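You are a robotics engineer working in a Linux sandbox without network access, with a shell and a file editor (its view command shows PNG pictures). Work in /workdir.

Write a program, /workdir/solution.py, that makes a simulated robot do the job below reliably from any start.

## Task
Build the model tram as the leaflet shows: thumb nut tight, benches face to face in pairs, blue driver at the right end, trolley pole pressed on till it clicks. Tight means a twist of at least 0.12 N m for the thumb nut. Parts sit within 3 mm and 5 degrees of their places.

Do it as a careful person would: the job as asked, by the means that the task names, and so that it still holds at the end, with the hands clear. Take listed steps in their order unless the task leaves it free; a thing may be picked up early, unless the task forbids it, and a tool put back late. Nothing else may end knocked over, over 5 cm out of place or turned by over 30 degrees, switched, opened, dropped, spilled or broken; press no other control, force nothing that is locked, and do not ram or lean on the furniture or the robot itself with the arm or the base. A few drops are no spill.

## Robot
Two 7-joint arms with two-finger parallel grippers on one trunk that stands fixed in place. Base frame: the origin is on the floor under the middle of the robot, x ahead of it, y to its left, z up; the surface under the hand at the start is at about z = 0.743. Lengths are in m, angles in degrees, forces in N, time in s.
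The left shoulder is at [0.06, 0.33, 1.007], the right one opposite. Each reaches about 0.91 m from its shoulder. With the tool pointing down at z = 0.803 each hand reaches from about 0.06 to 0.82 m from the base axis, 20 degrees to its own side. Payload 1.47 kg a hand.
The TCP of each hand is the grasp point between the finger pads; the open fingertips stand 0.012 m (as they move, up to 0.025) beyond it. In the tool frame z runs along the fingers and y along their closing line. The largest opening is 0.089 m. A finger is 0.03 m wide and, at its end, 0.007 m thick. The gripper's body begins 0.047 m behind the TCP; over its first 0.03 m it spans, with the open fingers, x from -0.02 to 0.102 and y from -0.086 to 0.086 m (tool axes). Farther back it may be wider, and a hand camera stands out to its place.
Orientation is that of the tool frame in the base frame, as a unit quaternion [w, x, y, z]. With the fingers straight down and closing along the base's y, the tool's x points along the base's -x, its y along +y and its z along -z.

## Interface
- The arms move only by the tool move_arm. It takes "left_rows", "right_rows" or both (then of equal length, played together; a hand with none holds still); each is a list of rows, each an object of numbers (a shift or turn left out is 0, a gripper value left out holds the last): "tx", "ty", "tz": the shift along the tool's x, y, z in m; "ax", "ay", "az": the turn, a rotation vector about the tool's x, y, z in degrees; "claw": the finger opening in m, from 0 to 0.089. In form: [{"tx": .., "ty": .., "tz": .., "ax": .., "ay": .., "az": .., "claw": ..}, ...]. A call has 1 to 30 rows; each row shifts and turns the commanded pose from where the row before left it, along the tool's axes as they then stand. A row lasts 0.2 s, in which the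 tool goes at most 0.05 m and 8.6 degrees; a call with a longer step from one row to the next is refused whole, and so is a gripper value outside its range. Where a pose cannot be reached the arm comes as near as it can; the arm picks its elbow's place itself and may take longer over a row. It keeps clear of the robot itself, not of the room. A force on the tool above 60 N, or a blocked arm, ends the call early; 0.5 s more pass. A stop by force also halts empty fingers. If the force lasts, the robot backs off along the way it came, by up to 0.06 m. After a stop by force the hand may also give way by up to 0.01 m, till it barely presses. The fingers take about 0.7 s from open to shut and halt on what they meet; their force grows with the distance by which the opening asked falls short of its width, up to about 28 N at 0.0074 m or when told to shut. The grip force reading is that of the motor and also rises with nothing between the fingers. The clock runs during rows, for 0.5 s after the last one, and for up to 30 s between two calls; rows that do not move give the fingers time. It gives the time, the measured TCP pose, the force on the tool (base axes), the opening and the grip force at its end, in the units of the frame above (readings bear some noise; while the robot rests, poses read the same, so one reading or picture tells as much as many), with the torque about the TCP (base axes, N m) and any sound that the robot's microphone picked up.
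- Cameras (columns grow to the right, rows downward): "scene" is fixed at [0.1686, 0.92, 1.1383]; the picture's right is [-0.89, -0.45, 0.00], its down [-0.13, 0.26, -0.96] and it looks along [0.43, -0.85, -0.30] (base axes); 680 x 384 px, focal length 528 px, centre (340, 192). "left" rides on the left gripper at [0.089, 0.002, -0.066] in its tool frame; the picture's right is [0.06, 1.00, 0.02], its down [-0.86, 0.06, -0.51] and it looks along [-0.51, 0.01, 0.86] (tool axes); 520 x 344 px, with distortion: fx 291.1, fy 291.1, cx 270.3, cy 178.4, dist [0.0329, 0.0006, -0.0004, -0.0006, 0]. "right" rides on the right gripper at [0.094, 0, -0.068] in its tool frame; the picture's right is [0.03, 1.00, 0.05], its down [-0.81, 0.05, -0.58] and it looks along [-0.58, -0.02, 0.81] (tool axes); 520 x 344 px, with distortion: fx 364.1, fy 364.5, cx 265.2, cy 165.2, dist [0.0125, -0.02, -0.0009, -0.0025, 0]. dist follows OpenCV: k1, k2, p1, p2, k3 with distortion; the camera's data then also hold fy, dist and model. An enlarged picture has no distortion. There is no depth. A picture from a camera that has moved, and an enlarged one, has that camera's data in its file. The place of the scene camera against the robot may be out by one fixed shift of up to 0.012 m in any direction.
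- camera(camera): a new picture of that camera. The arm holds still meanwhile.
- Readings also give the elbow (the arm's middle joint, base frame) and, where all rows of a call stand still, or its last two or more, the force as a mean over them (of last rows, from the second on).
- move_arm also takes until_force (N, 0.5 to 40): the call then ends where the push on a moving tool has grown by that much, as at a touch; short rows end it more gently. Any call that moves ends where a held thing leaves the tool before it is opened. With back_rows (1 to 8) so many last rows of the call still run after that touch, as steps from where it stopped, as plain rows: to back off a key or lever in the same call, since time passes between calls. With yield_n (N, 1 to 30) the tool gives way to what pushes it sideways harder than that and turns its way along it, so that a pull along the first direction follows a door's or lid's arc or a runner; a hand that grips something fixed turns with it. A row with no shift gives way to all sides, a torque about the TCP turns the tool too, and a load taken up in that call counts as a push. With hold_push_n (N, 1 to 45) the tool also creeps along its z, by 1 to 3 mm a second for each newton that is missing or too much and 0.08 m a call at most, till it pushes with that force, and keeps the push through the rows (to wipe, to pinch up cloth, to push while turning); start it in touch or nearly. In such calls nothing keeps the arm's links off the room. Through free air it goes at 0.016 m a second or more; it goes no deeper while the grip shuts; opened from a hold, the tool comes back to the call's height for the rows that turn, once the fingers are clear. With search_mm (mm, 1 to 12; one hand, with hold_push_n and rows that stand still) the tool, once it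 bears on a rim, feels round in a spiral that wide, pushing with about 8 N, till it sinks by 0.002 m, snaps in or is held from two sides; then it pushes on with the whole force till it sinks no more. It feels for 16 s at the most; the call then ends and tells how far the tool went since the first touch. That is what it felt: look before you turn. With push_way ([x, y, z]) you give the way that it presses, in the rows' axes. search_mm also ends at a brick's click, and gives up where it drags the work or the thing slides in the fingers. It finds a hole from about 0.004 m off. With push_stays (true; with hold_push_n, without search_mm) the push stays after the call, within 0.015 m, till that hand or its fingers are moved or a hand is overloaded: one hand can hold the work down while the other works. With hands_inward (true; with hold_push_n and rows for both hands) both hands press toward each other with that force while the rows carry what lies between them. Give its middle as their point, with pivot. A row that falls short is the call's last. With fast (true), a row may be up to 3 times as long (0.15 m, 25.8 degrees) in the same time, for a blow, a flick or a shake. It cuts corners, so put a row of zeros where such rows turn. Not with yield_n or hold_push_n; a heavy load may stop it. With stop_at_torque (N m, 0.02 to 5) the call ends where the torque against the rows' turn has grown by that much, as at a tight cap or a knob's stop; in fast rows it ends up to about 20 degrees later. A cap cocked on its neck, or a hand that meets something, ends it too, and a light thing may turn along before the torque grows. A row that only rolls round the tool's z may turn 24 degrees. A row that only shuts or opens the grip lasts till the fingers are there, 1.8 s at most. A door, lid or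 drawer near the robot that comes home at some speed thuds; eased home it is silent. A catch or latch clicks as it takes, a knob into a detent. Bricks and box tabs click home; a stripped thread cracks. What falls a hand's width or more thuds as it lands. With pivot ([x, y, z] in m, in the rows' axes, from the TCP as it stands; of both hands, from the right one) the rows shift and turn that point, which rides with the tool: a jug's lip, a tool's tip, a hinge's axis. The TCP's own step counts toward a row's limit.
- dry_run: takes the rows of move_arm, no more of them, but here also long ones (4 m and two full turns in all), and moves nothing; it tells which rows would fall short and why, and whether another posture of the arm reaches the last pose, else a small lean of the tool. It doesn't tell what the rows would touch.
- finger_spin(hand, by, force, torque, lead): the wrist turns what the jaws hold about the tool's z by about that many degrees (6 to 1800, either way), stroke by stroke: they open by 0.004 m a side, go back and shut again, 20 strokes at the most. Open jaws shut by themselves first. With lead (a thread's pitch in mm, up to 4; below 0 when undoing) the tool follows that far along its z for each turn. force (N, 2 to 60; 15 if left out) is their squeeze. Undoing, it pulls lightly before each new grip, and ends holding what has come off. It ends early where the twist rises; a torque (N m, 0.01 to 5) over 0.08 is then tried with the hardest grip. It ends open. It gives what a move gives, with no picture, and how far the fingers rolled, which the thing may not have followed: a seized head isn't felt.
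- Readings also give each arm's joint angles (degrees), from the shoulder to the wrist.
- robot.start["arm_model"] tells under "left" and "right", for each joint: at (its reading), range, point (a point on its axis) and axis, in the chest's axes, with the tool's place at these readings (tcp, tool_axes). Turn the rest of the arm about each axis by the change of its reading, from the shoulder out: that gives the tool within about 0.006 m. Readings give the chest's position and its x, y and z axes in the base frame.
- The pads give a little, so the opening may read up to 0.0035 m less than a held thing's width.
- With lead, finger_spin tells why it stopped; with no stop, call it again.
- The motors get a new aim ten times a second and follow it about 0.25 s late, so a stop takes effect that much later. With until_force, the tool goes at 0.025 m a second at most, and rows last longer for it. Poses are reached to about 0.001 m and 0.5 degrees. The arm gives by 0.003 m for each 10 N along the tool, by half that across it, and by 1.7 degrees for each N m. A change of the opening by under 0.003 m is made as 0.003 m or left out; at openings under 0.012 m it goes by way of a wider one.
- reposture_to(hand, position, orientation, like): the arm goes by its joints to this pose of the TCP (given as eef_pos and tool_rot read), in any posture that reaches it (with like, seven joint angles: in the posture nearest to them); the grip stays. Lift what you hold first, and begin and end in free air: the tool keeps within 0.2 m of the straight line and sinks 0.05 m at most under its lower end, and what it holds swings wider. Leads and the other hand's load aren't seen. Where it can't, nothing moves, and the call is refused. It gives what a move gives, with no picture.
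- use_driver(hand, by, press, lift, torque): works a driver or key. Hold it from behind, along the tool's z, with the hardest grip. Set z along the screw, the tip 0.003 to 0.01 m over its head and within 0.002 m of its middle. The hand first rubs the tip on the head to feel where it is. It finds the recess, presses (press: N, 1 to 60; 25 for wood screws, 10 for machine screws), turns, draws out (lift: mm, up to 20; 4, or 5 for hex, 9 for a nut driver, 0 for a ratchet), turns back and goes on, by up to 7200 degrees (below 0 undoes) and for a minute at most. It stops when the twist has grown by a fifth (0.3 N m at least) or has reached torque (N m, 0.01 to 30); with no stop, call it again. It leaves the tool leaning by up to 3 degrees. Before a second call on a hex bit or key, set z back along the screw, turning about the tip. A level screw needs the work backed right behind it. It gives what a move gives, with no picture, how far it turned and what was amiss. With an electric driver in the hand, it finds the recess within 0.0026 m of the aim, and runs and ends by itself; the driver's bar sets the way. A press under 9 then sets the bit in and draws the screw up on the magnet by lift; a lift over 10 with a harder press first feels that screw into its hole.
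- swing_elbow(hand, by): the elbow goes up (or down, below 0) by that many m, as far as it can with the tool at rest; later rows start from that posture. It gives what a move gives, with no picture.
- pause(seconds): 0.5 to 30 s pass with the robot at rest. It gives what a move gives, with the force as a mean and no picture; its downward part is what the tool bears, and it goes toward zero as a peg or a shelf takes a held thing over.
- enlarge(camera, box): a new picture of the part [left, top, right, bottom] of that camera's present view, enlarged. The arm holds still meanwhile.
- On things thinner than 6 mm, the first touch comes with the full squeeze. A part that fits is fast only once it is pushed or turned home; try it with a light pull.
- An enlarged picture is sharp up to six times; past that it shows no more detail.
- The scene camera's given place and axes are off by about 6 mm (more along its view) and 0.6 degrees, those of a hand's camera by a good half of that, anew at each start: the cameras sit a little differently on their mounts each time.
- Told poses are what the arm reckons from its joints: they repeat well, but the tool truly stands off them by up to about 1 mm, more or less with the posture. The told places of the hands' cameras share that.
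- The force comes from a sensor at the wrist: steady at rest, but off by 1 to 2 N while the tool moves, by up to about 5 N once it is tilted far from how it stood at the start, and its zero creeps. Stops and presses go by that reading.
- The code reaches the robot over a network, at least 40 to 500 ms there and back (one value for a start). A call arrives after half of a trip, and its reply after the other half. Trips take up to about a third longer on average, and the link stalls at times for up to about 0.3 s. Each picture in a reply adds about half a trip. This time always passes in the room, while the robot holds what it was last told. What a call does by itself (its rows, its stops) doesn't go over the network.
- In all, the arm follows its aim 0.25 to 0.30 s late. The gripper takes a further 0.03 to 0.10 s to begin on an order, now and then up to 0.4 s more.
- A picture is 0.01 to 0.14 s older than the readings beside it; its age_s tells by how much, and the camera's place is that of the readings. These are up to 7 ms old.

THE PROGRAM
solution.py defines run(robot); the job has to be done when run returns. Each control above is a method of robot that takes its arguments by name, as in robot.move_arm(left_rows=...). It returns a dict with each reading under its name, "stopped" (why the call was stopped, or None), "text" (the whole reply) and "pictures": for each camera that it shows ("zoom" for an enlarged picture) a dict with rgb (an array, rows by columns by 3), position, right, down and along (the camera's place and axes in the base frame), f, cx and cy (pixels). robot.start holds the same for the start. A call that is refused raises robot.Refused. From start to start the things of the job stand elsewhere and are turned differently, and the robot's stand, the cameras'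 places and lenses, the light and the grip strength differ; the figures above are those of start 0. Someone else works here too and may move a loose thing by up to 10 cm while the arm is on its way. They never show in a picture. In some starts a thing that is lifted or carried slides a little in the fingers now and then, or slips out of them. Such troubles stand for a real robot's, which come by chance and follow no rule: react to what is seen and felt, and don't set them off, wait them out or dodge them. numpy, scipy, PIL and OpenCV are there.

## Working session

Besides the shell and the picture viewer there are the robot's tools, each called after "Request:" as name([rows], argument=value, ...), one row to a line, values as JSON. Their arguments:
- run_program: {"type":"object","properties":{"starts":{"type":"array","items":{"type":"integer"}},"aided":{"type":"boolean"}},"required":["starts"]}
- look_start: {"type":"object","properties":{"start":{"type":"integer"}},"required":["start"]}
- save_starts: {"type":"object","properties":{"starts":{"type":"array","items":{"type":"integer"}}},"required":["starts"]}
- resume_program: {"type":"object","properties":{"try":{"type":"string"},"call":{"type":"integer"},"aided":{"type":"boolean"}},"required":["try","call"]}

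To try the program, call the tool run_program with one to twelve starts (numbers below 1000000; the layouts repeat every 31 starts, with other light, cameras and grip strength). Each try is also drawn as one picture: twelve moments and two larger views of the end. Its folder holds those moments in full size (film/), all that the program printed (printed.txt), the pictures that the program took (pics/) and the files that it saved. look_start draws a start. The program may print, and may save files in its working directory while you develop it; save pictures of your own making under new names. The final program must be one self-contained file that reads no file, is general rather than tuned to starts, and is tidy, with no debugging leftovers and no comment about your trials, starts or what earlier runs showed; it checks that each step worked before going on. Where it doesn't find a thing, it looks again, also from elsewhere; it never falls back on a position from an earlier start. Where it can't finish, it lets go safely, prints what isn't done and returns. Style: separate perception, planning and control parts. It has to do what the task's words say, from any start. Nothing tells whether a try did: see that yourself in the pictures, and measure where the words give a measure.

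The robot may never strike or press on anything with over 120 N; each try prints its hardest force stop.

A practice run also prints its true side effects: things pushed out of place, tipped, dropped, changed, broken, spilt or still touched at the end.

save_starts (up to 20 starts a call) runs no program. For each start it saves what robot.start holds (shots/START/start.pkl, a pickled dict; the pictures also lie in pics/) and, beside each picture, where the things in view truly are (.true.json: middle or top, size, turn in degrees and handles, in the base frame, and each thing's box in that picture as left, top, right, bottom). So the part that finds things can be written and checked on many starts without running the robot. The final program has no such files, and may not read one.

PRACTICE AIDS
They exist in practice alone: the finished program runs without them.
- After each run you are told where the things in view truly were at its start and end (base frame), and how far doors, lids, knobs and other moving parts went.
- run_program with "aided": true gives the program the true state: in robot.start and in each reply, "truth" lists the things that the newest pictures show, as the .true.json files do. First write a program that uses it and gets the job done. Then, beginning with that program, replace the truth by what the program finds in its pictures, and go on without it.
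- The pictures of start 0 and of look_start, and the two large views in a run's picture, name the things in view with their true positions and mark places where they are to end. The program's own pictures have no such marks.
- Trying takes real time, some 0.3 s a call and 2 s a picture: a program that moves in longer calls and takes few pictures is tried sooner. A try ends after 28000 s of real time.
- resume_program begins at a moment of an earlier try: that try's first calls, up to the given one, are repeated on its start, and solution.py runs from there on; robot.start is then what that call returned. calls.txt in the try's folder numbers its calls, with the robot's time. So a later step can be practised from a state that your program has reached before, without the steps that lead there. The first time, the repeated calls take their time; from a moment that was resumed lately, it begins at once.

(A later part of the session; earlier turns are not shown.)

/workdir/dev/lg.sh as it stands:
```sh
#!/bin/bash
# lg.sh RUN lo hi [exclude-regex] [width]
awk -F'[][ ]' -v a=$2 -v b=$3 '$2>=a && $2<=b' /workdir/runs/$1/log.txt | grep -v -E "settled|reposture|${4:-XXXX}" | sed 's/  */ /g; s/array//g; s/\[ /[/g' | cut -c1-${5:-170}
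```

Request:
run_program(starts=[137,138,139,140,141,142,143,144,145,146,147,148], aided=true)

```text
start 137: the program ran to its end; ended at 1878 s after 1055 calls; force stops 0; side effects: none; picture: runs/057_start137/film.png
truly, at the start (base frame, m): cobbled plinth middle [0.598, -0.014, 0.766], turned -25.0 degrees; wheelset middle [0.505, -0.311, 0.745], turned 159.0 degrees; wheelset middle [0.534, 0.503, 0.745], turned -13.0 degrees; tram truck middle [0.406, 0.209, 0.747], turned -121.0 degrees; tram floor middle [0.378, 0.011, 0.738], turned -86.0 degrees; tram bench middle [0.38, -0.194, 0.748], turned -175.0 degrees; tram bench middle [0.386, -0.272, 0.748], turned -24.0 degrees; tram bench middle [0.518, 0.384, 0.748], turned -106.0 degrees; tram bench middle [0.491, -0.439, 0.748], turned -101.0 degrees; driver figure middle [0.538, -0.159, 0.754], turned -49.0 degrees; passenger figure middle [0.399, -0.393, 0.754], turned 158.0 degrees; tram side middle [0.497, 0.245, 0.766], turned -97.0 degrees; tram side middle [0.54, 0.24, 0.766], turned 83.0 degrees; tram cab middle [0.533, -0.233, 0.762], turned 174.0 degrees; tram cab middle [0.679, -0.213, 0.762], turned 150.0 degrees; tram roof middle [0.67, 0.223, 0.749], turned 55.0 degrees
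truly, at the end (base frame, m): cobbled plinth middle [0.561, -0.03, 0.766], turned -103.0 degrees; wheelset middle [0.568, 0.001, 0.762], turned -103.0 degrees; tram truck middle [0.561, -0.03, 0.771], turned 77.0 degrees; tram floor middle [0.561, -0.031, 0.782], turned -103.0 degrees; tram bench middle [0.573, 0.022, 0.795], turned -103.0 degrees; tram bench middle [0.548, -0.083, 0.795], turned 77.0 degrees; tram bench middle [0.566, -0.007, 0.795], turned 77.0 degrees; driver figure middle [0.544, -0.102, 0.801], turned -162.0 degrees; tram side middle [0.541, -0.026, 0.809], turned -103.0 degrees; tram side middle [0.581, -0.035, 0.809], turned 77.0 degrees; tram cab middle [0.582, 0.062, 0.809], turned 77.0 degrees; tram cab middle [0.539, -0.124, 0.809], turned -103.0 degrees; tram roof middle [0.561, -0.031, 0.846], turned -103.0 degrees; destination box middle [0.539, -0.122, 0.847], turned -103.0 degrees; destination box middle [0.582, 0.061, 0.847], turned -103.0 degrees; trolley pole middle [0.567, -0.005, 0.879], turned -105.0 degrees
Setback: the model is not where it was
Setback: the bench is not where it was
The tram is built.

start 138: the program ran to its end; ended at 1763 s after 1002 calls; force stops 0; side effects: none; picture: runs/057_start138/film.png
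truly, at the start (base frame, m): cobbled plinth middle [0.531, 0.093, 0.774], turned 88.0 degrees; wheelset middle [0.41, 0.218, 0.753], turned -79.0 degrees; wheelset middle [0.342, 0.412, 0.753], turned -174.0 degrees; tram truck middle [0.38, 0.302, 0.755], turned -146.0 degrees; tram floor middle [0.42, 0.061, 0.746], turned 89.0 degrees; tram bench middle [0.5, -0.227, 0.756], turned 110.0 degrees; tram bench middle [0.713, 0.054, 0.756], turned 179.0 degrees; tram bench middle [0.463, -0.303, 0.756], turned -162.0 degrees; tram bench middle [0.418, -0.315, 0.756], turned 54.0 degrees; driver figure middle [0.497, -0.154, 0.761], turned -89.0 degrees; passenger figure middle [0.469, -0.086, 0.761], turned 36.0 degrees; tram side middle [0.473, 0.369, 0.774], turned -88.0 degrees; tram side middle [0.517, 0.37, 0.774], turned 92.0 degrees; tram cab middle [0.782, -0.221, 0.77], turned -149.0 degrees; tram cab middle [0.738, -0.08, 0.77], turned 31.0 degrees; tram roof middle [0.79, 0.441, 0.757], turned -131.0 degrees
truly, at the end (base frame, m): cobbled plinth middle [0.533, 0.092, 0.774], turned 88.0 degrees; wheelset middle [0.533, 0.059, 0.77], turned -92.0 degrees; tram truck middle [0.534, 0.091, 0.779], turned -93.0 degrees; tram floor middle [0.534, 0.091, 0.79], turned -92.0 degrees; tram bench middle [0.532, 0.038, 0.803], turned 88.0 degrees; tram bench middle [0.536, 0.145, 0.803], turned -93.0 degrees; tram bench middle [0.533, 0.068, 0.803], turned -92.0 degrees; tram bench middle [0.535, 0.115, 0.803], turned 87.0 degrees; driver figure middle [0.537, 0.165, 0.808], turned -11.0 degrees; passenger figure middle [0.53, 0.018, 0.808], turned -61.0 degrees; tram side middle [0.555, 0.091, 0.817], turned 88.0 degrees; tram side middle [0.513, 0.092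, 0.817], turned -93.0 degrees; tram cab middle [0.53, -0.004, 0.817], turned -92.0 degrees; tram cab middle [0.538, 0.186, 0.817], turned 88.0 degrees; tram roof middle [0.534, 0.092, 0.854], turned -92.0 degrees; destination box middle [0.53, -0.002, 0.855], turned -92.0 degrees
The tram is built.

start 139: the program ran to its end; ended at 1788 s after 936 calls; force stops 0; side effects: none; picture: runs/057_start139/film.png
truly, at the start (base frame, m): cobbled plinth middle [0.602, -0.201, 0.769], turned -9.0 degrees; wheelset middle [0.682, -0.041, 0.748], turned 48.0 degrees; wheelset middle [0.536, 0.336, 0.748], turned 77.0 degrees; tram truck middle [0.426, 0.157, 0.75], turned -106.0 degrees; tram floor middle [0.41, -0.061, 0.741], turned 64.0 degrees; tram bench middle [0.735, -0.451, 0.751], turned 133.0 degrees; tram bench middle [0.398, -0.353, 0.751], turned -161.0 degrees; tram bench middle [0.373, -0.386, 0.751], turned 5.0 degrees; tram bench middle [0.543, -0.511, 0.751], turned -62.0 degrees; driver figure middle [0.459, -0.299, 0.757], turned -18.0 degrees; passenger figure middle [0.435, -0.22, 0.757], turned -144.0 degrees; tram side middle [0.579, 0.215, 0.769], turned -114.0 degrees; tram side middle [0.619, 0.197, 0.769], turned 66.0 degrees; tram cab middle [0.566, -0.331, 0.765], turned 140.0 degrees; tram cab middle [0.649, -0.526, 0.765], turned 106.0 degrees; tram roof middle [0.818, 0.117, 0.752], turned -19.0 degrees
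truly, at the end (base frame, m): cobbled plinth middle [0.562, -0.042, 0.769], turned -100.0 degrees; wheelset middle [0.556, -0.074, 0.765], turned 79.0 degrees; wheelset middle [0.568, -0.01, 0.765], turned -100.0 degrees; tram truck middle [0.562, -0.042, 0.774], turned 80.0 degrees; tram floor middle [0.561, -0.041, 0.785], turned -100.0 degrees; tram bench middle [0.552, -0.094, 0.798], turned 80.0 degrees; driver figure middle [0.548, -0.114, 0.804], turned -121.0 degrees; passenger figure middle [0.575, 0.031, 0.804], turned -64.0 degrees; tram side middle [0.541, -0.038, 0.812], turned -100.0 degrees; tram side middle [0.582, -0.045, 0.812], turned 80.0 degrees; tram cab middle [0.579, 0.052, 0.812], turned 80.0 degrees; tram cab middle [0.544, -0.135, 0.812], turned -100.0 degrees; tram roof middle [0.562, -0.041, 0.849], turned 80.0 degrees; destination box middle [0.579, 0.051, 0.85], turned 80.0 degrees; destination box middle [0.545, -0.133, 0.85], turned 80.0 degrees; trolley pole middle [0.567, -0.015, 0.882], turned -100.0 degrees
The tram is built.

start 140: the program ran to its end; ended at 1885 s after 1011 calls; force stops 0; side effects: none; picture: runs/057_start140/film.png
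truly, at the start (base frame, m): cobbled plinth middle [0.647, 0.106, 0.775], turned 125.0 degrees; wheelset middle [0.399, 0.023, 0.754], turned 42.0 degrees; wheelset middle [0.373, 0.13, 0.754], turned 108.0 degrees; tram truck middle [0.385, 0.311, 0.756], turned -68.0 degrees; tram floor middle [0.474, 0.02, 0.747], turned 100.0 degrees; tram bench middle [0.544, -0.119, 0.757], turned -163.0 degrees; tram bench middle [0.513, -0.243, 0.757], turned -120.0 degrees; tram bench middle [0.496, -0.294, 0.757], turned 40.0 degrees; tram bench middle [0.49, -0.399, 0.757], turned -116.0 degrees; driver figure middle [0.386, -0.222, 0.763], turned -72.0 degrees; passenger figure middle [0.467, -0.209, 0.763], turned 178.0 degrees; tram side middle [0.538, 0.4, 0.775], turned -87.0 degrees; tram side middle [0.582, 0.402, 0.775], turned 93.0 degrees; tram cab middle [0.395, -0.075, 0.771], turned -7.0 degrees; tram cab middle [0.716, -0.123, 0.771], turned 17.0 degrees; tram roof middle [0.765, 0.503, 0.758], turned -72.0 degrees
truly, at the end (base frame, m): cobbled plinth middle [0.619, 0.059, 0.775], turned 81.0 degrees; wheelset middle [0.614, 0.027, 0.771], turned 81.0 degrees; wheelset middle [0.623, 0.091, 0.771], turned -99.0 degrees; tram truck middle [0.619, 0.059, 0.78], turned -99.0 degrees; tram floor middle [0.619, 0.059, 0.791], turned -100.0 degrees; tram bench middle [0.61, 0.006, 0.804], turned 80.0 degrees; tram bench middle [0.615, 0.036, 0.804], turned -100.0 degrees; tram bench middle [0.624, 0.082, 0.804], turned 80.0 degrees; tram bench middle [0.629, 0.112, 0.804], turned -100.0 degrees; driver figure middle [0.632, 0.131, 0.809], turned -14.0 degrees; passenger figure middle [0.607, -0.014, 0.809], turned 73.0 degrees; tram side middle [0.64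, 0.055, 0.818], turned 80.0 degrees; tram side middle [0.599, 0.063, 0.818], turned -100.0 degrees; tram cab middle [0.636, 0.153, 0.818], turned 80.0 degrees; tram cab middle [0.603, -0.035, 0.818], turned -100.0 degrees; tram roof middle [0.62, 0.058, 0.855], turned -100.0 degrees
Setback: the plinth is not where it was
Setback: the wheelset slipped out of the fingers
The tram is built.

start 141: the program ran to its end; ended at 1686 s after 956 calls; force stops 0; side effects: none; picture: runs/057_start141/film.png
truly, at the start (base frame, m): cobbled plinth middle [0.605, 0.105, 0.771], turned -89.0 degrees; wheelset middle [0.544, 0.577, 0.75], turned 107.0 degrees; wheelset middle [0.456, -0.32, 0.75], turned -82.0 degrees; tram truck middle [0.392, 0.367, 0.752], turned 108.0 degrees; tram floor middle [0.424, 0.072, 0.743], turned -106.0 degrees; tram bench middle [0.495, -0.206, 0.754], turned -20.0 degrees; tram bench middle [0.461, -0.139, 0.754], turned -23.0 degrees; tram bench middle [0.62, 0.516, 0.754], turned 129.0 degrees; tram bench middle [0.406, -0.233, 0.754], turned 46.0 degrees; driver figure middle [0.462, -0.059, 0.759], turned 147.0 degrees; passenger figure middle [0.39, -0.082, 0.759], turned -122.0 degrees; tram side middle [0.482, 0.353, 0.771], turned -103.0 degrees; tram side middle [0.524, 0.343, 0.771], turned 77.0 degrees; tram cab middle [0.705, 0.089, 0.767], turned -115.0 degrees; tram cab middle [0.445, -0.258, 0.767], turned -4.0 degrees; tram roof middle [0.84, 0.343, 0.755], turned -177.0 degrees
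truly, at the end (base frame, m): cobbled plinth middle [0.605, 0.105, 0.771], turned -89.0 degrees; wheelset middle [0.605, 0.137, 0.767], turned -89.0 degrees; tram truck middle [0.605, 0.105, 0.776], turned -89.0 degrees; tram floor middle [0.424, 0.072, 0.743], turned -106.0 degrees; tram bench middle [0.495, -0.206, 0.754], turned -20.0 degrees; tram bench middle [0.461, -0.139, 0.754], turned -23.0 degrees; tram bench middle [0.62, 0.516, 0.754], turned 129.0 degrees; tram bench middle [0.406, -0.233, 0.754], turned 46.0 degrees; driver figure middle [0.462, -0.059, 0.759], turned 147.0 degrees; passenger figure middle [0.39, -0.082, 0.759], turned -122.0 degrees; tram side middle [0.482, 0.353, 0.771], turned -103.0 degrees; tram side middle [0.524, 0.343, 0.771], turned 77.0 degrees; tram cab middle [0.705, 0.089, 0.767], turned -115.0 degrees; tram cab middle [0.445, -0.258, 0.767], turned -4.0 degrees; tram roof middle [0.84, 0.343, 0.755], turned -177.0 degrees; destination box middle [0.514, 0.116, 0.748], turned 20.0 degrees
Setback: the truck does not sit in its place
Setback: no wheelset can be found
Setback: no wheelset can be found
Setback: no wheelset can be found
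Giving up: a step keeps failing
Not done: left wheelset, right wheelset, truck, floor, thumb nut, bench 1, bench 2, bench 3, bench 4, driver, passenger, near side, far side, right cab, left cab, roof, right destination box, left destination box, trolley pole, pressing the trolley pole on

start 142: the program ran to its end; ended at 1660 s after 995 calls; force stops 0; side effects: none; picture: runs/057_start142/film.png
truly, at the start (base frame, m): cobbled plinth middle [0.721, -0.012, 0.772], turned -110.0 degrees; wheelset middle [0.456, -0.457, 0.751], turned -142.0 degrees; wheelset middle [0.834, -0.409, 0.751], turned 167.0 degrees; tram truck middle [0.519, 0.103, 0.753], turned 166.0 degrees; tram floor middle [0.577, -0.088, 0.744], turned 90.0 degrees; tram bench middle [0.498, -0.312, 0.754], turned 171.0 degrees; tram bench middle [0.452, -0.166, 0.754], turned 96.0 degrees; tram bench middle [0.718, -0.259, 0.754], turned -161.0 degrees; tram bench middle [0.607, -0.567, 0.754], turned -33.0 degrees; driver figure middle [0.649, -0.229, 0.759], turned 107.0 degrees; passenger figure middle [0.515, -0.393, 0.759], turned 144.0 degrees; tram side middle [0.6, 0.213, 0.772], turned -93.0 degrees; tram side middle [0.644, 0.21, 0.772], turned 87.0 degrees; tram cab middle [0.727, -0.201, 0.768], turned -95.0 degrees; tram cab middle [0.897, -0.344, 0.768], turned 36.0 degrees; tram roof middle [0.734, 0.288, 0.755], turned -101.0 degrees
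truly, at the end (base frame, m): cobbled plinth middle [0.562, -0.102, 0.772], turned -98.0 degrees; tram truck middle [0.562, -0.102, 0.777], turned 82.0 degrees; tram floor middle [0.562, -0.102, 0.788], turned -98.0 degrees; tram bench middle [0.558, -0.126, 0.801], turned -98.0 degrees; tram bench middle [0.569, -0.049, 0.801], turned -98.0 degrees; tram bench middle [0.555, -0.155, 0.801], turned 82.0 degrees; tram bench middle [0.565, -0.079, 0.801], turned 82.0 degrees; passenger figure middle [0.572, -0.029, 0.806], turned -152.0 degrees; tram side middle [0.583, -0.105, 0.815], turned 82.0 degrees; tram side middle [0.541, -0.1, 0.815], turned -98.0 degrees; tram cab middle [0.549, -0.197, 0.815], turned -98.0 degrees; tram cab middle [0.575, -0.008, 0.815], turned 82.0 degrees; tram roof middle [0.562, -0.102, 0.852], turned 82.0 degrees; destination box middle [0.575, -0.009, 0.853], turned 82.0 degrees; destination box middle [0.55, -0.195, 0.853], turned 82.0 degrees; trolley pole middle [0.566, -0.076, 0.884], turned -97.0 degrees
Setback: the left arm fell short
The tram is built.

start 143: the program ran to its end; ended at 1710 s after 1040 calls; force stops 0; side effects: none; picture: runs/057_start143/film.png
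truly, at the start (base frame, m): cobbled plinth middle [0.714, 0.104, 0.769], turned -89.0 degrees; wheelset middle [0.487, -0.142, 0.748], turned -26.0 degrees; wheelset middle [0.463, -0.036, 0.748], turned -174.0 degrees; tram truck middle [0.661, 0.31, 0.75], turned 106.0 degrees; tram floor middle [0.498, 0.142, 0.741], turned -87.0 degrees; tram bench middle [0.411, -0.038, 0.752], turned -98.0 degrees; tram bench middle [0.43, 0.594, 0.752], turned 30.0 degrees; tram bench middle [0.466, 0.354, 0.752], turned -96.0 degrees; tram bench middle [0.518, -0.333, 0.752], turned -48.0 degrees; driver figure middle [0.711, -0.051, 0.757], turned -94.0 degrees; passenger figure middle [0.526, -0.108, 0.757], turned -60.0 degrees; tram side middle [0.551, 0.458, 0.769], turned -87.0 degrees; tram side middle [0.595, 0.461, 0.769], turned 93.0 degrees; tram cab middle [0.593, -0.103, 0.765], turned 93.0 degrees; tram cab middle [0.413, 0.09, 0.765], turned -160.0 degrees; tram roof middle [0.785, 0.512, 0.753], turned -27.0 degrees
truly, at the end (base frame, m): cobbled plinth middle [0.619, 0.083, 0.769], turned -105.0 degrees; wheelset middle [0.627, 0.114, 0.765], turned 75.0 degrees; tram truck middle [0.619, 0.083, 0.774], turned -105.0 degrees; tram floor middle [0.619, 0.083, 0.785], turned -106.0 degrees; tram bench middle [0.613, 0.06, 0.799], turned -106.0 degrees; tram bench middle [0.626, 0.106, 0.799], turned 74.0 degrees; tram bench middle [0.634, 0.135, 0.799], turned -106.0 degrees; tram bench middle [0.605, 0.032, 0.799], turned 75.0 degrees; driver figure middle [0.599, 0.012, 0.804], turned 11.0 degrees; passenger figure middle [0.639, 0.155, 0.804], turned 16.0 degrees; tram side middle [0.599, 0.088, 0.812], turned -106.0 degrees; tram side middle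 [0.64, 0.077, 0.812], turned 74.0 degrees; tram cab middle [0.645, 0.175, 0.812], turned 74.0 degrees; tram cab middle [0.593, -0.008, 0.812], turned -106.0 degrees; tram roof middle [0.62, 0.084, 0.85], turned 74.0 degrees; destination box middle [0.595, -0.007, 0.851], turned 74.0 degrees
Setback: the roof slipped out of the fingers
The tram is built.

start 144: the program ran to its end; ended at 1832 s after 1096 calls; force stops 0; side effects: none; picture: runs/057_start144/film.png
truly, at the start (base frame, m): cobbled plinth middle [0.673, 0.034, 0.764], turned -77.0 degrees; wheelset middle [0.476, -0.351, 0.743], turned -172.0 degrees; wheelset middle [0.438, 0.583, 0.743], turned -161.0 degrees; tram truck middle [0.407, 0.326, 0.745], turned 159.0 degrees; tram floor middle [0.459, 0.148, 0.736], turned -80.0 degrees; tram bench middle [0.477, -0.101, 0.746], turned 30.0 degrees; tram bench middle [0.419, -0.227, 0.746], turned 3.0 degrees; tram bench middle [0.637, -0.19, 0.746], turned 88.0 degrees; tram bench middle [0.563, -0.247, 0.746], turned 176.0 degrees; driver figure middle [0.63, -0.369, 0.752], turned 159.0 degrees; passenger figure middle [0.54, -0.101, 0.752], turned 1.0 degrees; tram side middle [0.495, 0.396, 0.764], turned -79.0 degrees; tram side middle [0.538, 0.404, 0.764], turned 101.0 degrees; tram cab middle [0.468, -0.024, 0.76], turned -81.0 degrees; tram cab middle [0.578, -0.177, 0.76], turned -157.0 degrees; tram roof middle [0.728, 0.415, 0.747], turned 102.0 degrees
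truly, at the end (base frame, m): cobbled plinth middle [0.64, 0.058, 0.764], turned -106.0 degrees; tram truck middle [0.64, 0.058, 0.769], turned 74.0 degrees; tram floor middle [0.64, 0.058, 0.78], turned 73.0 degrees; tram bench middle [0.655, 0.109, 0.793], turned -106.0 degrees; tram bench middle [0.647, 0.081, 0.793], turned 73.0 degrees; tram bench middle [0.625, 0.006, 0.793], turned 74.0 degrees; tram bench middle [0.633, 0.036, 0.793], turned -107.0 degrees; driver figure middle [0.619, -0.013, 0.799], turned 40.0 degrees; passenger figure middle [0.661, 0.129, 0.799], turned 76.0 degrees; tram side middle [0.661, 0.052, 0.807], turned 73.0 degrees; tram side middle [0.62, 0.064, 0.807], turned -106.0 degrees; tram cab middle [0.613, -0.033, 0.807], turned -107.0 degrees; tram cab middle [0.667, 0.149, 0.807], turned 73.0 degrees; tram roof middle [0.64, 0.058, 0.844], turned -107.0 degrees; destination box middle [0.667, 0.148, 0.845], turned -107.0 degrees; destination box middle [0.613, -0.032, 0.845], turned -107.0 degrees
Setback: the nut lies a little differently
Setback: the bench is not where it was
The tram is built.

start 145: the program ran to its end; ended at 1497 s after 963 calls; force stops 0; side effects: none; picture: runs/057_start145/film.png
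truly, at the start (base frame, m): cobbled plinth middle [0.68, -0.065, 0.775], turned 8.0 degrees; wheelset middle [0.53, -0.18, 0.754], turned 143.0 degrees; wheelset middle [0.634, 0.445, 0.754], turned -37.0 degrees; tram truck middle [0.676, 0.096, 0.756], turned -159.0 degrees; tram floor middle [0.502, 0.088, 0.747], turned -104.0 degrees; tram bench middle [0.492, -0.34, 0.757], turned -25.0 degrees; tram bench middle [0.583, -0.391, 0.757], turned 81.0 degrees; tram bench middle [0.51, -0.255, 0.757], turned 158.0 degrees; tram bench middle [0.422, -0.221, 0.757], turned -46.0 degrees; driver figure middle [0.454, -0.153, 0.763], turned 22.0 degrees; passenger figure middle [0.744, -0.337, 0.763], turned -61.0 degrees; tram side middle [0.56, 0.325, 0.775], turned -103.0 degrees; tram side middle [0.603, 0.316, 0.775], turned 77.0 degrees; tram cab middle [0.432, 0.057, 0.771], turned -10.0 degrees; tram cab middle [0.458, -0.083, 0.771], turned -111.0 degrees; tram roof middle [0.824, 0.379, 0.758], turned -134.0 degrees
truly, at the end (base frame, m): cobbled plinth middle [0.618, 0.041, 0.775], turned 81.0 degrees; wheelset middle [0.623, 0.072, 0.771], turned -99.0 degrees; tram truck middle [0.618, 0.041, 0.78], turned -99.0 degrees; tram floor middle [0.618, 0.04, 0.791], turned 81.0 degrees; tram bench middle [0.622, 0.064, 0.804], turned 81.0 degrees; tram bench middle [0.609, -0.012, 0.804], turned 81.0 degrees; tram bench middle [0.626, 0.093, 0.804], turned -99.0 degrees; tram bench middle [0.614, 0.017, 0.804], turned -99.0 degrees; driver figure middle [0.63, 0.113, 0.81], turned 54.0 degrees; passenger figure middle [0.605, -0.032, 0.81], turned 100.0 degrees; tram side middle [0.639, 0.037, 0.818], turned 81.0 degrees; tram side middle [0.597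, 0.044, 0.818], turned -99.0 degrees; tram cab middle [0.634, 0.134, 0.818], turned 81.0 degrees; tram cab middle [0.603, -0.053, 0.818], turned -99.0 degrees; tram roof middle [0.619, 0.04, 0.855], turned -99.0 degrees; destination box middle [0.604, -0.053, 0.856], turned -100.0 degrees
The tram is built.

start 146: the program ran to its end; ended at 1522 s after 948 calls; force stops 0; side effects: none; picture: runs/057_start146/film.png
truly, at the start (base frame, m): cobbled plinth middle [0.611, -0.007, 0.774], turned -87.0 degrees; wheelset middle [0.435, -0.266, 0.753], turned 176.0 degrees; wheelset middle [0.517, -0.348, 0.753], turned 170.0 degrees; tram truck middle [0.463, 0.143, 0.755], turned -69.0 degrees; tram floor middle [0.459, -0.08, 0.746], turned -82.0 degrees; tram bench middle [0.586, -0.405, 0.757], turned 14.0 degrees; tram bench middle [0.673, 0.152, 0.757], turned -160.0 degrees; tram bench middle [0.429, -0.394, 0.757], turned -77.0 degrees; tram bench middle [0.63, 0.435, 0.757], turned 61.0 degrees; driver figure middle [0.518, -0.301, 0.762], turned -29.0 degrees; passenger figure middle [0.551, -0.199, 0.762], turned -79.0 degrees; tram side middle [0.627, 0.314, 0.774], turned -69.0 degrees; tram side middle [0.668, 0.33, 0.774], turned 111.0 degrees; tram cab middle [0.747, -0.261, 0.77], turned -20.0 degrees; tram cab middle [0.734, -0.09, 0.77], turned 81.0 degrees; tram roof middle [0.769, 0.089, 0.758], turned -95.0 degrees
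truly, at the end (base frame, m): cobbled plinth middle [0.61, -0.01, 0.774], turned -87.0 degrees; tram truck middle [0.61, -0.01, 0.779], turned -87.0 degrees; tram floor middle [0.61, -0.01, 0.79], turned -87.0 degrees; tram bench middle [0.609, 0.014, 0.804], turned 93.0 degrees; tram bench middle [0.607, 0.043, 0.804], turned -87.0 degrees; tram bench middle [0.612, -0.034, 0.804], turned -87.0 degrees; tram bench middle [0.613, -0.064, 0.804], turned 93.0 degrees; driver figure middle [0.614, -0.085, 0.809], turned -138.0 degrees; passenger figure middle [0.605, 0.064, 0.809], turned -22.0 degrees; tram side middle [0.589, -0.012, 0.817], turned -86.0 degrees; tram side middle [0.631, -0.009, 0.817], turned 93.0 degrees; tram cab middle [0.616, -0.106, 0.817], turned -87.0 degrees; tram cab middle [0.604, 0.085, 0.817], turned 93.0 degrees; tram roof middle [0.611, -0.011, 0.855], turned 93.0 degrees; destination box middle [0.605, 0.083, 0.856], turned 94.0 degrees; destination box middle [0.616, -0.105, 0.856], turned -87.0 degrees
The tram is built.

start 147: the program ran to its end; ended at 2242 s after 1210 calls; force stops 0; side effects: none; picture: runs/057_start147/film.png
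truly, at the start (base frame, m): cobbled plinth middle [0.642, 0.007, 0.778], turned 50.0 degrees; wheelset middle [0.777, -0.311, 0.757], turned -128.0 degrees; wheelset middle [0.675, 0.51, 0.757], turned 169.0 degrees; tram truck middle [0.525, 0.616, 0.759], turned 150.0 degrees; tram floor middle [0.469, 0.041, 0.75], turned -93.0 degrees; tram bench middle [0.404, -0.115, 0.761], turned -94.0 degrees; tram bench middle [0.392, -0.171, 0.761], turned 94.0 degrees; tram bench middle [0.442, -0.256, 0.761], turned -78.0 degrees; tram bench middle [0.398, 0.062, 0.761], turned 78.0 degrees; driver figure middle [0.505, -0.412, 0.766], turned 117.0 degrees; passenger figure middle [0.408, -0.343, 0.766], turned 5.0 degrees; tram side middle [0.562, 0.398, 0.778], turned -121.0 degrees; tram side middle [0.6, 0.376, 0.778], turned 59.0 degrees; tram cab middle [0.442, -0.19, 0.774], turned -32.0 degrees; tram cab middle [0.669, -0.151, 0.774], turned -88.0 degrees; tram roof middle [0.798, 0.407, 0.762], turned -124.0 degrees
truly, at the end (base frame, m): cobbled plinth middle [0.58, 0.003, 0.778], turned 80.0 degrees; wheelset middle [0.586, 0.034, 0.774], turned 80.0 degrees; wheelset middle [0.575, -0.029, 0.774], turned -100.0 degrees; tram truck middle [0.581, 0.002, 0.783], turned 80.0 degrees; tram floor middle [0.581, 0.002, 0.794], turned -101.0 degrees; tram bench middle [0.576, -0.021, 0.808], turned -101.0 degrees; tram bench middle [0.591, 0.055, 0.808], turned -101.0 degrees; tram bench middle [0.585, 0.025, 0.808], turned 79.0 degrees; tram bench middle [0.571, -0.051, 0.808], turned 79.0 degrees; driver figure middle [0.595, 0.075, 0.813], turned -177.0 degrees; passenger figure middle [0.567, -0.07, 0.813], turned -20.0 degrees; tram side middle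 [0.56, 0.006, 0.821], turned -101.0 degrees; tram side middle [0.602, -0.002, 0.821], turned 79.0 degrees; tram cab middle [0.599, 0.096, 0.821], turned 79.0 degrees; tram cab middle [0.564, -0.092, 0.821], turned -101.0 degrees; tram roof middle [0.582, 0.001, 0.859], turned -101.0 degrees
Setback: the passenger slipped out of the fingers
Setback: the passenger slipped out of the fingers
Setback: the left arm fell short
Setback: the box slipped out of the fingers
The tram is built.

start 148: the program ran to its end; ended at 1783 s after 924 calls; force stops 0; side effects: none; picture: runs/057_start148/film.png
truly, at the start (base frame, m): cobbled plinth middle [0.692, 0.045, 0.763], turned -106.0 degrees; wheelset middle [0.729, -0.198, 0.742], turned 41.0 degrees; wheelset middle [0.598, -0.316, 0.742], turned 5.0 degrees; tram truck middle [0.534, 0.282, 0.744], turned -86.0 degrees; tram floor middle [0.488, 0.088, 0.735], turned -98.0 degrees; tram bench middle [0.509, -0.092, 0.745], turned 146.0 degrees; tram bench middle [0.633, -0.146, 0.745], turned -123.0 degrees; tram bench middle [0.623, 0.406, 0.745], turned -25.0 degrees; tram bench middle [0.528, -0.303, 0.745], turned 99.0 degrees; driver figure middle [0.676, -0.146, 0.751], turned -156.0 degrees; passenger figure middle [0.528, -0.148, 0.751], turned -81.0 degrees; tram side middle [0.609, 0.285, 0.763], turned -94.0 degrees; tram side middle [0.653, 0.282, 0.763], turned 86.0 degrees; tram cab middle [0.642, -0.391, 0.759], turned -95.0 degrees; tram cab middle [0.6, 0.111, 0.759], turned 4.0 degrees; tram roof middle [0.833, 0.367, 0.746], turned -55.0 degrees
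truly, at the end (base frame, m): cobbled plinth middle [0.748, 0.015, 0.763], turned -107.0 degrees; wheelset middle [0.729, -0.198, 0.742], turned 41.0 degrees; wheelset middle [0.598, -0.316, 0.742], turned 5.0 degrees; tram truck middle [0.534, 0.282, 0.744], turned -86.0 degrees; tram floor middle [0.488, 0.088, 0.735], turned -98.0 degrees; tram bench middle [0.509, -0.092, 0.745], turned 146.0 degrees; tram bench middle [0.633, -0.146, 0.745], turned -123.0 degrees; tram bench middle [0.623, 0.406, 0.745], turned -25.0 degrees; tram bench middle [0.528, -0.303, 0.745], turned 99.0 degrees; driver figure middle [0.676, -0.146, 0.751], turned -156.0 degrees; passenger figure middle [0.528, -0.148, 0.751], turned -81.0 degrees; tram side middle [0.609, 0.285, 0.763], turned -94.0 degrees; tram side middle [0.653, 0.282, 0.763], turned 86.0 degrees; tram cab middle [0.642, -0.391, 0.759], turned -95.0 degrees; tram cab middle [0.759, 0.28, 0.759], turned 0.0 degrees; tram roof middle [0.833, 0.367, 0.746], turned -55.0 degrees
Setback: the plinth is not where it was
Setback: the plinth is not where it was
Setback: the plinth is not where it was
Setback: the plinth is not where it was
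Setback: the plinth is not where it was
Setback: the plinth is not where it was
Setback: the plinth is not where it was
Setback: the plinth is not where it was
Setback: the plinth is not where it was
Setback: the plinth is not where it was
Setback: the plinth is not where it was
Setback: the plinth is not where it was
Setback: the plinth is not where it was
Setback: the plinth is not where it was
Setback: the plinth is not where it was
Setback: the plinth is not where it was
Setback: the plinth is not where it was
Setback: the plinth is not where it was
Setback: the plinth is not where it was
Setback: the plinth is not where it was
Setback: the plinth is not where it was
Setback: the plinth is not where it was
Setback: the plinth is not where it was
Setback: the plinth is not where it was
Setback: the plinth is not where it was
Setback: the plinth is not where it was
Setback: the plinth is not where it was
Setback: the plinth is not where it was
Setback: the plinth is not where it was
Setback: the plinth is not where it was
Setback: the plinth is not where it was
Setback: the plinth is not where it was
Setback: the plinth is not where it was
Setback: the plinth is not where it was
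Setback: the plinth is not where it was
Setback: the plinth is not where it was
Setback: the plinth is not where it was
Setback: the plinth is not where it was
Giving up: a step keeps failing
Not done: left wheelset, right wheelset, truck, floor, thumb nut, bench 1, bench 2, bench 3, bench 4, driver, passenger, near side, far side, right cab, left cab, roof, right destination box, left destination box, trolley pole, pressing the trolley pole on
```

```bash
cd /workdir && python3 dev/sl.py 057_start141; dev/lg.sh 057_start141 0 400 'note' 170 | tail -70; echo; dev/lg.sh 057_start148 0 75 'zzzz' 170 | tail -45
```

```text
057_start141  |157 L:wheel |183 R:wheel |212 L:truck 26 26 {SECOND LOOK truck False}
  [258] SETBACK the truck does not sit in its place 1
 pin {SECOND LOOK left wheelset False} {SECOND LOOK right wheelset False} {I 2 ['wheelset', 'wheelset']} pin- pin- pin- pin- pin- pin- pin- pin- pin- pin- pin- pin- pin- pin- pin- pin-
  [617] SETBACK no wheelset can be found 1
 pin- pin- pin- pin- pin- pin- pin-
  [780] SETBACK no wheelset can be found 1
 pin- pin- pin- pin- pin- pin-
  [956] END real 1303 cpu 258 elbow -0.4319 MB 439

[167 279s] grasp 51.9/52 [0.31 0. 1.5 0. 0.07 0. ] [-0.6 -0.3 2.4]
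[173 289s] fit check_load wheelset q=0.87 n=749 [-0.54 -0.22 -0.13 -0.04 -0.14 0.29]
[173 289s] fit check_load wheelset q=0.87 n=774 [-0.36 -0.22 -0.31 0.02 -14.03 0.37]
[173 289s] fit line_up plinth q=0.81 n=1012 [-1.35 -0.45 0.93 0. 0. -0.05]
[177 295s] fit check_load wheelset q=0.87 n=913 [1.02 -0.13 -0.02 0.04 -0.05 0.1 ]
[177 295s] fit check_load wheelset q=0.89 n=989 [1.08 -0.13 -0.09 0.11 -3.8 0.13]
[177 295s] fit line_up plinth q=0.77 n=753 [0.29 -0.69 0.16 0. -0. -0. ]
[180 301s] felt True 6.46 above goal; xy [0.49 -0.68] F [-0.1 0.3 0. ]
[180 301s] HEIGHT left wheelset 1.46 F [-0.1 0.3 0. ] T [-0.02 -0.03 0. ] off [0.62 0.46 1.46]
[183 304s] fit _is_seated plinth q=0.77 n=210 [-0.46 -0.12 0.38 0. 0. 0.04]
[183 304s] fit <genexpr> wheelset q=0.89 n=552 [0.14 1.34 0.52 -0. 0. 0.17]
[183 304s] fit <genexpr> wheelset q=0.89 n=551 [0.14 1.33 0.53 -0.9 -0. 0.18]
[183 304s] PLAN right wheelset right wheelset [456. -320. 751.] cost 0.0 w52 lean 0 up [0. -0. 1.] seat
[191 317s] fit _fit_or_forget wheelset q=0.84 n=609 [-0.31 -0.26 -0.57 0. -0. 0.35]
[195 325s] grasp 51.9/52 [0.55 0. -0.08 0. 0.08 0. ] [-0.3 0. 0. ]
[202 336s] fit check_load wheelset q=0.81 n=800 [-0.72 -0.09 0.72 0.13 -0.17 0.03]
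[202 336s] fit check_load wheelset q=0.82 n=794 [-0.94 -0.1 0.93 0.3 -3.03 0.16]
[202 336s] fit line_up plinth q=0.75 n=918 [0.63 0.61 -0.54 -0. 0. -0.09]
[206 341s] fit check_load wheelset q=0.85 n=987 [-0.07 -0.04 -0.23 0.07 -0.02 0.05]
[206 341s] fit check_load wheelset q=0.86 n=1071 [0.05 -0.08 -0.26 0.26 -12.11 0.21]
[206 341s] fit line_up plinth q=0.72 n=656 [-0.23 0.29 0.1 -0. 0. 0.11]
[209 348s] felt True 6.13 above goal; xy [0.69 -0.66] F [-0.2 -2.1 1.2]
[209 348s] HEIGHT right wheelset 1.13 F [-0.2 -2.1 1.2] T [-0.03 -0.04 -0.02] off [0.7 0.67 1.13]
[212 351s] fit _is_seated plinth q=0.74 n=232 [-0.12 -0.3 -0.34 0. 0. 0.11]
[212 351s] fit <genexpr> wheelset q=0.82 n=478 [0.6 -1.43 0.57 0. 0. -0.51]
[212 351s] fit <genexpr> wheelset q=0.81 n=529 [0.6 -1.46 0.68 -1.96 -0.29 -0.98]
[212 351s] PLAN truck left truck [392. 367. 753.] cost 0.0 w50 lean 0 up [0. 0. 1.] seat
[221 366s] fit _fit_or_forget truck q=0.87 n=690 [-0.08 0.65 0.16 -0. -0. 0.06]
[225 374s] grasp 49.9/50 [-0.15 0. 0.04 0. 0.16 0. ] [-0.3 0.5 -0.1]
[230 384s] fit check_load truck q=0.89 n=504 [0.06 -0.32 0.08 -0.05 -0.08 -0.01]
[230 384s] fit check_load truck q=0.89 n=497 [0.03 -0.33 0.15 -0.18 -0.07 0. ]
[230 384s] fit line_up plinth q=0.70 n=419 [0. 0.67 -0.98 0. 0. 0. ]
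[233 390s] fit check_load truck q=0.91 n=516 [-0.14 0.21 -0.12 -0.05 0.13 0.09]
[233 390s] fit check_load truck q=0.90 n=523 [-0.11 0.23 -0.24 -0.2 0.08 0.07]
[233 390s] fit line_up plinth q=0.81 n=297 [1.19 0.34 -0.18 0. 0. 0.02]
[236 394s] felt True 30.75 above goal; xy [0.84 -0.31] F [-0.4 0.4 0.2]
[236 394s] HEIGHT truck 25.75 F [-0.4 0.4 0.2] T [-0.04 -0.05 -0.01] off [0.4 0.83 25.75]
[240 400s] felt True 30.95 above goal; xy [0.14 -0.65] F [-0.2 0.2 0.4]
[240 400s] HEIGHT truck 25.95 F [-0.2 0.2 0.4] T [-0.03 -0.07 0. ] off [0.39 0.43 25.95]
[244 409s] felt True 7.05 above goal; xy [-0.32 -0.15] F [-0.4 0. 0.2]
[244 409s] HEIGHT truck 2.05 F [-0.4 0. 0.2] T [-0.09 -0.03 -0.01] off [0.11 -0.96 2.05]
[247 412s] fit _is_seated plinth q=0.78 n=383 [0. -3.77 -0.83 0. 0. -0.08]
[247 412s] fit <genexpr> truck q=0.51 n=636 [-0.83 -1.75 1.46 -0. -0. 0.14]
[247 412s] fit <genexpr> truck q=0.88 n=618 [-0.77 3.64 2.72 0.28 -0.41 -0.14]
[258 429s] fit _is_seated plinth q=0.68 n=846 [0.4 -0.53 -0.04 -0. -0. -0.45]
[258 429s] fit <genexpr> truck q=0.83 n=1024 [-0.03 0.99 2.36 0. 0. 0.46]
[258 429s] fit <genexpr> truck q=0.83 n=1025 [-0.03 0.99 2.73 0.41 0.32 0.43]
[258 429s] SECOND LOOK truck False
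[258 429s] SETBACK the truck does not sit in its place 1
[277 457s] PIN truck [605. 105. 814.] 45 (([612., 105., 767.]), ([-0. , 0.28, -0.96])) 0.69
[289 478s] fit inspect_model plinth q=0.67 n=1680 [1.13 0.26 -1. 0. -0. 0.05]
[289 478s] fit <genexpr> wheelset q=0.07 n=651 [-0.32 1. -0.03 -0. 0. -0.39]
[289 478s] fit <genexpr> wheelset q=0.08 n=696 [-0.44 0.99 0.29 0.22 -2.35 -0.56]
[289 478s] fit <genexpr> wheelset q=0.07 n=576 [-0.58 0.64 -0. 0. -0. 0.81]
[289 478s] fit <genexpr> wheelset q=0.06 n=636 [-0.68 -1.42 0.21 0.07 -0.66 1.71]
[299 493s] fit _is_seated plinth q=0.46 n=280 [0.76 -0.6 0.96 -0. -0. -0.36]
[299 493s] fit <genexpr> wheelset q=0.08 n=532 [-0.24 -0.42 -0.01 0. 0. -0.88]
[299 493s] fit <genexpr> wheelset q=0.07 n=544 [-0.29 0.26 0.12 -0.03 -2.38 -2.71]
[299 493s] SECOND LOOK left wheelset False
[307 506s] fit _is_seated plinth q=0.61 n=269 [-0.75 0.22 1.08 0. 0. 0.34]
[307 506s] fit <genexpr> wheelset q=0.08 n=571 [0.07 1.01 0.14 0. 0. 0.55]
[307 506s] fit <genexpr> wheelset q=0.08 n=570 [0.03 0.97 0.28 0.01 1.32 0.73]
[307 506s] SECOND LOOK right wheelset False
[307 506s] INSPECTED 2 ['wheelset', 'wheelset']
[322 529s] PIN wheelset [603. 139. 783.] 28 None 0.59
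[338 558s] PIN wheelset [867. 315. 759.] 28 None 0.57
[350 582s] PIN wheelset [830. 312. 760.] 28 None 0.57
[365 609s] PIN wheelset [784. 308. 758.] 28 None 0.54
[381 638s] PIN wheelset [605. 72. 783.] 28 None 0.58
[397 666s] PIN wheelset [374. 93. 759.] 28 None 0.24

[50 75s] TABLE -1.5 [409.35 104.14] [0. -716.28] [750.46 575.72] [982.54 -2.5 887.5 ]
[56 86s] fit _calibrate floor q=0.91 n=1044 [-1.77 2.97 -2.68 -0. 0. 0.23]
[56 86s] fit _calibrate floor q=0.92 n=1073 [0.01 0.14 0.31 -0.32 1.64 0.02]
[59 90s] fit _calibrate floor q=0.89 n=1140 [3.7 -1.7 -2.9 0. -0. -0.02]
[59 90s] fit _calibrate floor q=0.89 n=1145 [0.18 -0.04 0.19 -0.07 -0.41 0.01]
[64 97s] fit _calibrate floor q=0.89 n=900 [-4.48 2.45 2.47 0. -0. 0.04]
[64 97s] fit _calibrate floor q=0.89 n=905 [0.03 -0.07 -0.12 0.05 -0.55 0.04]
[67 100s] fit _calibrate floor q=0.91 n=1044 [3.28 3.52 -1.19 0. -0. -0.02]
[67 100s] fit _calibrate floor q=0.92 n=1063 [0.05 0.51 0.85 0.33 -0.89 0.02]
[70 105s] fit _calibrate floor q=0.91 n=1085 [-1.27 -2.74 1.49 0. 0. 0.03]
[70 105s] fit _calibrate floor q=0.91 n=1083 [-0.01 -0.12 0.09 0.43 0.53 0. ]
[73 109s] fit _calibrate floor q=0.96 n=1140 [-3.42 2. -1.16 -0. -0. -0.02]
[73 109s] fit _calibrate floor q=0.97 n=1138 [0.08 -0.01 -0.1 -0.05 -0.23 -0.01]
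[73 109s] CAL right 731.31 [-0.31 -1.8 5.57 -0.34 -0.18 0.11]
```

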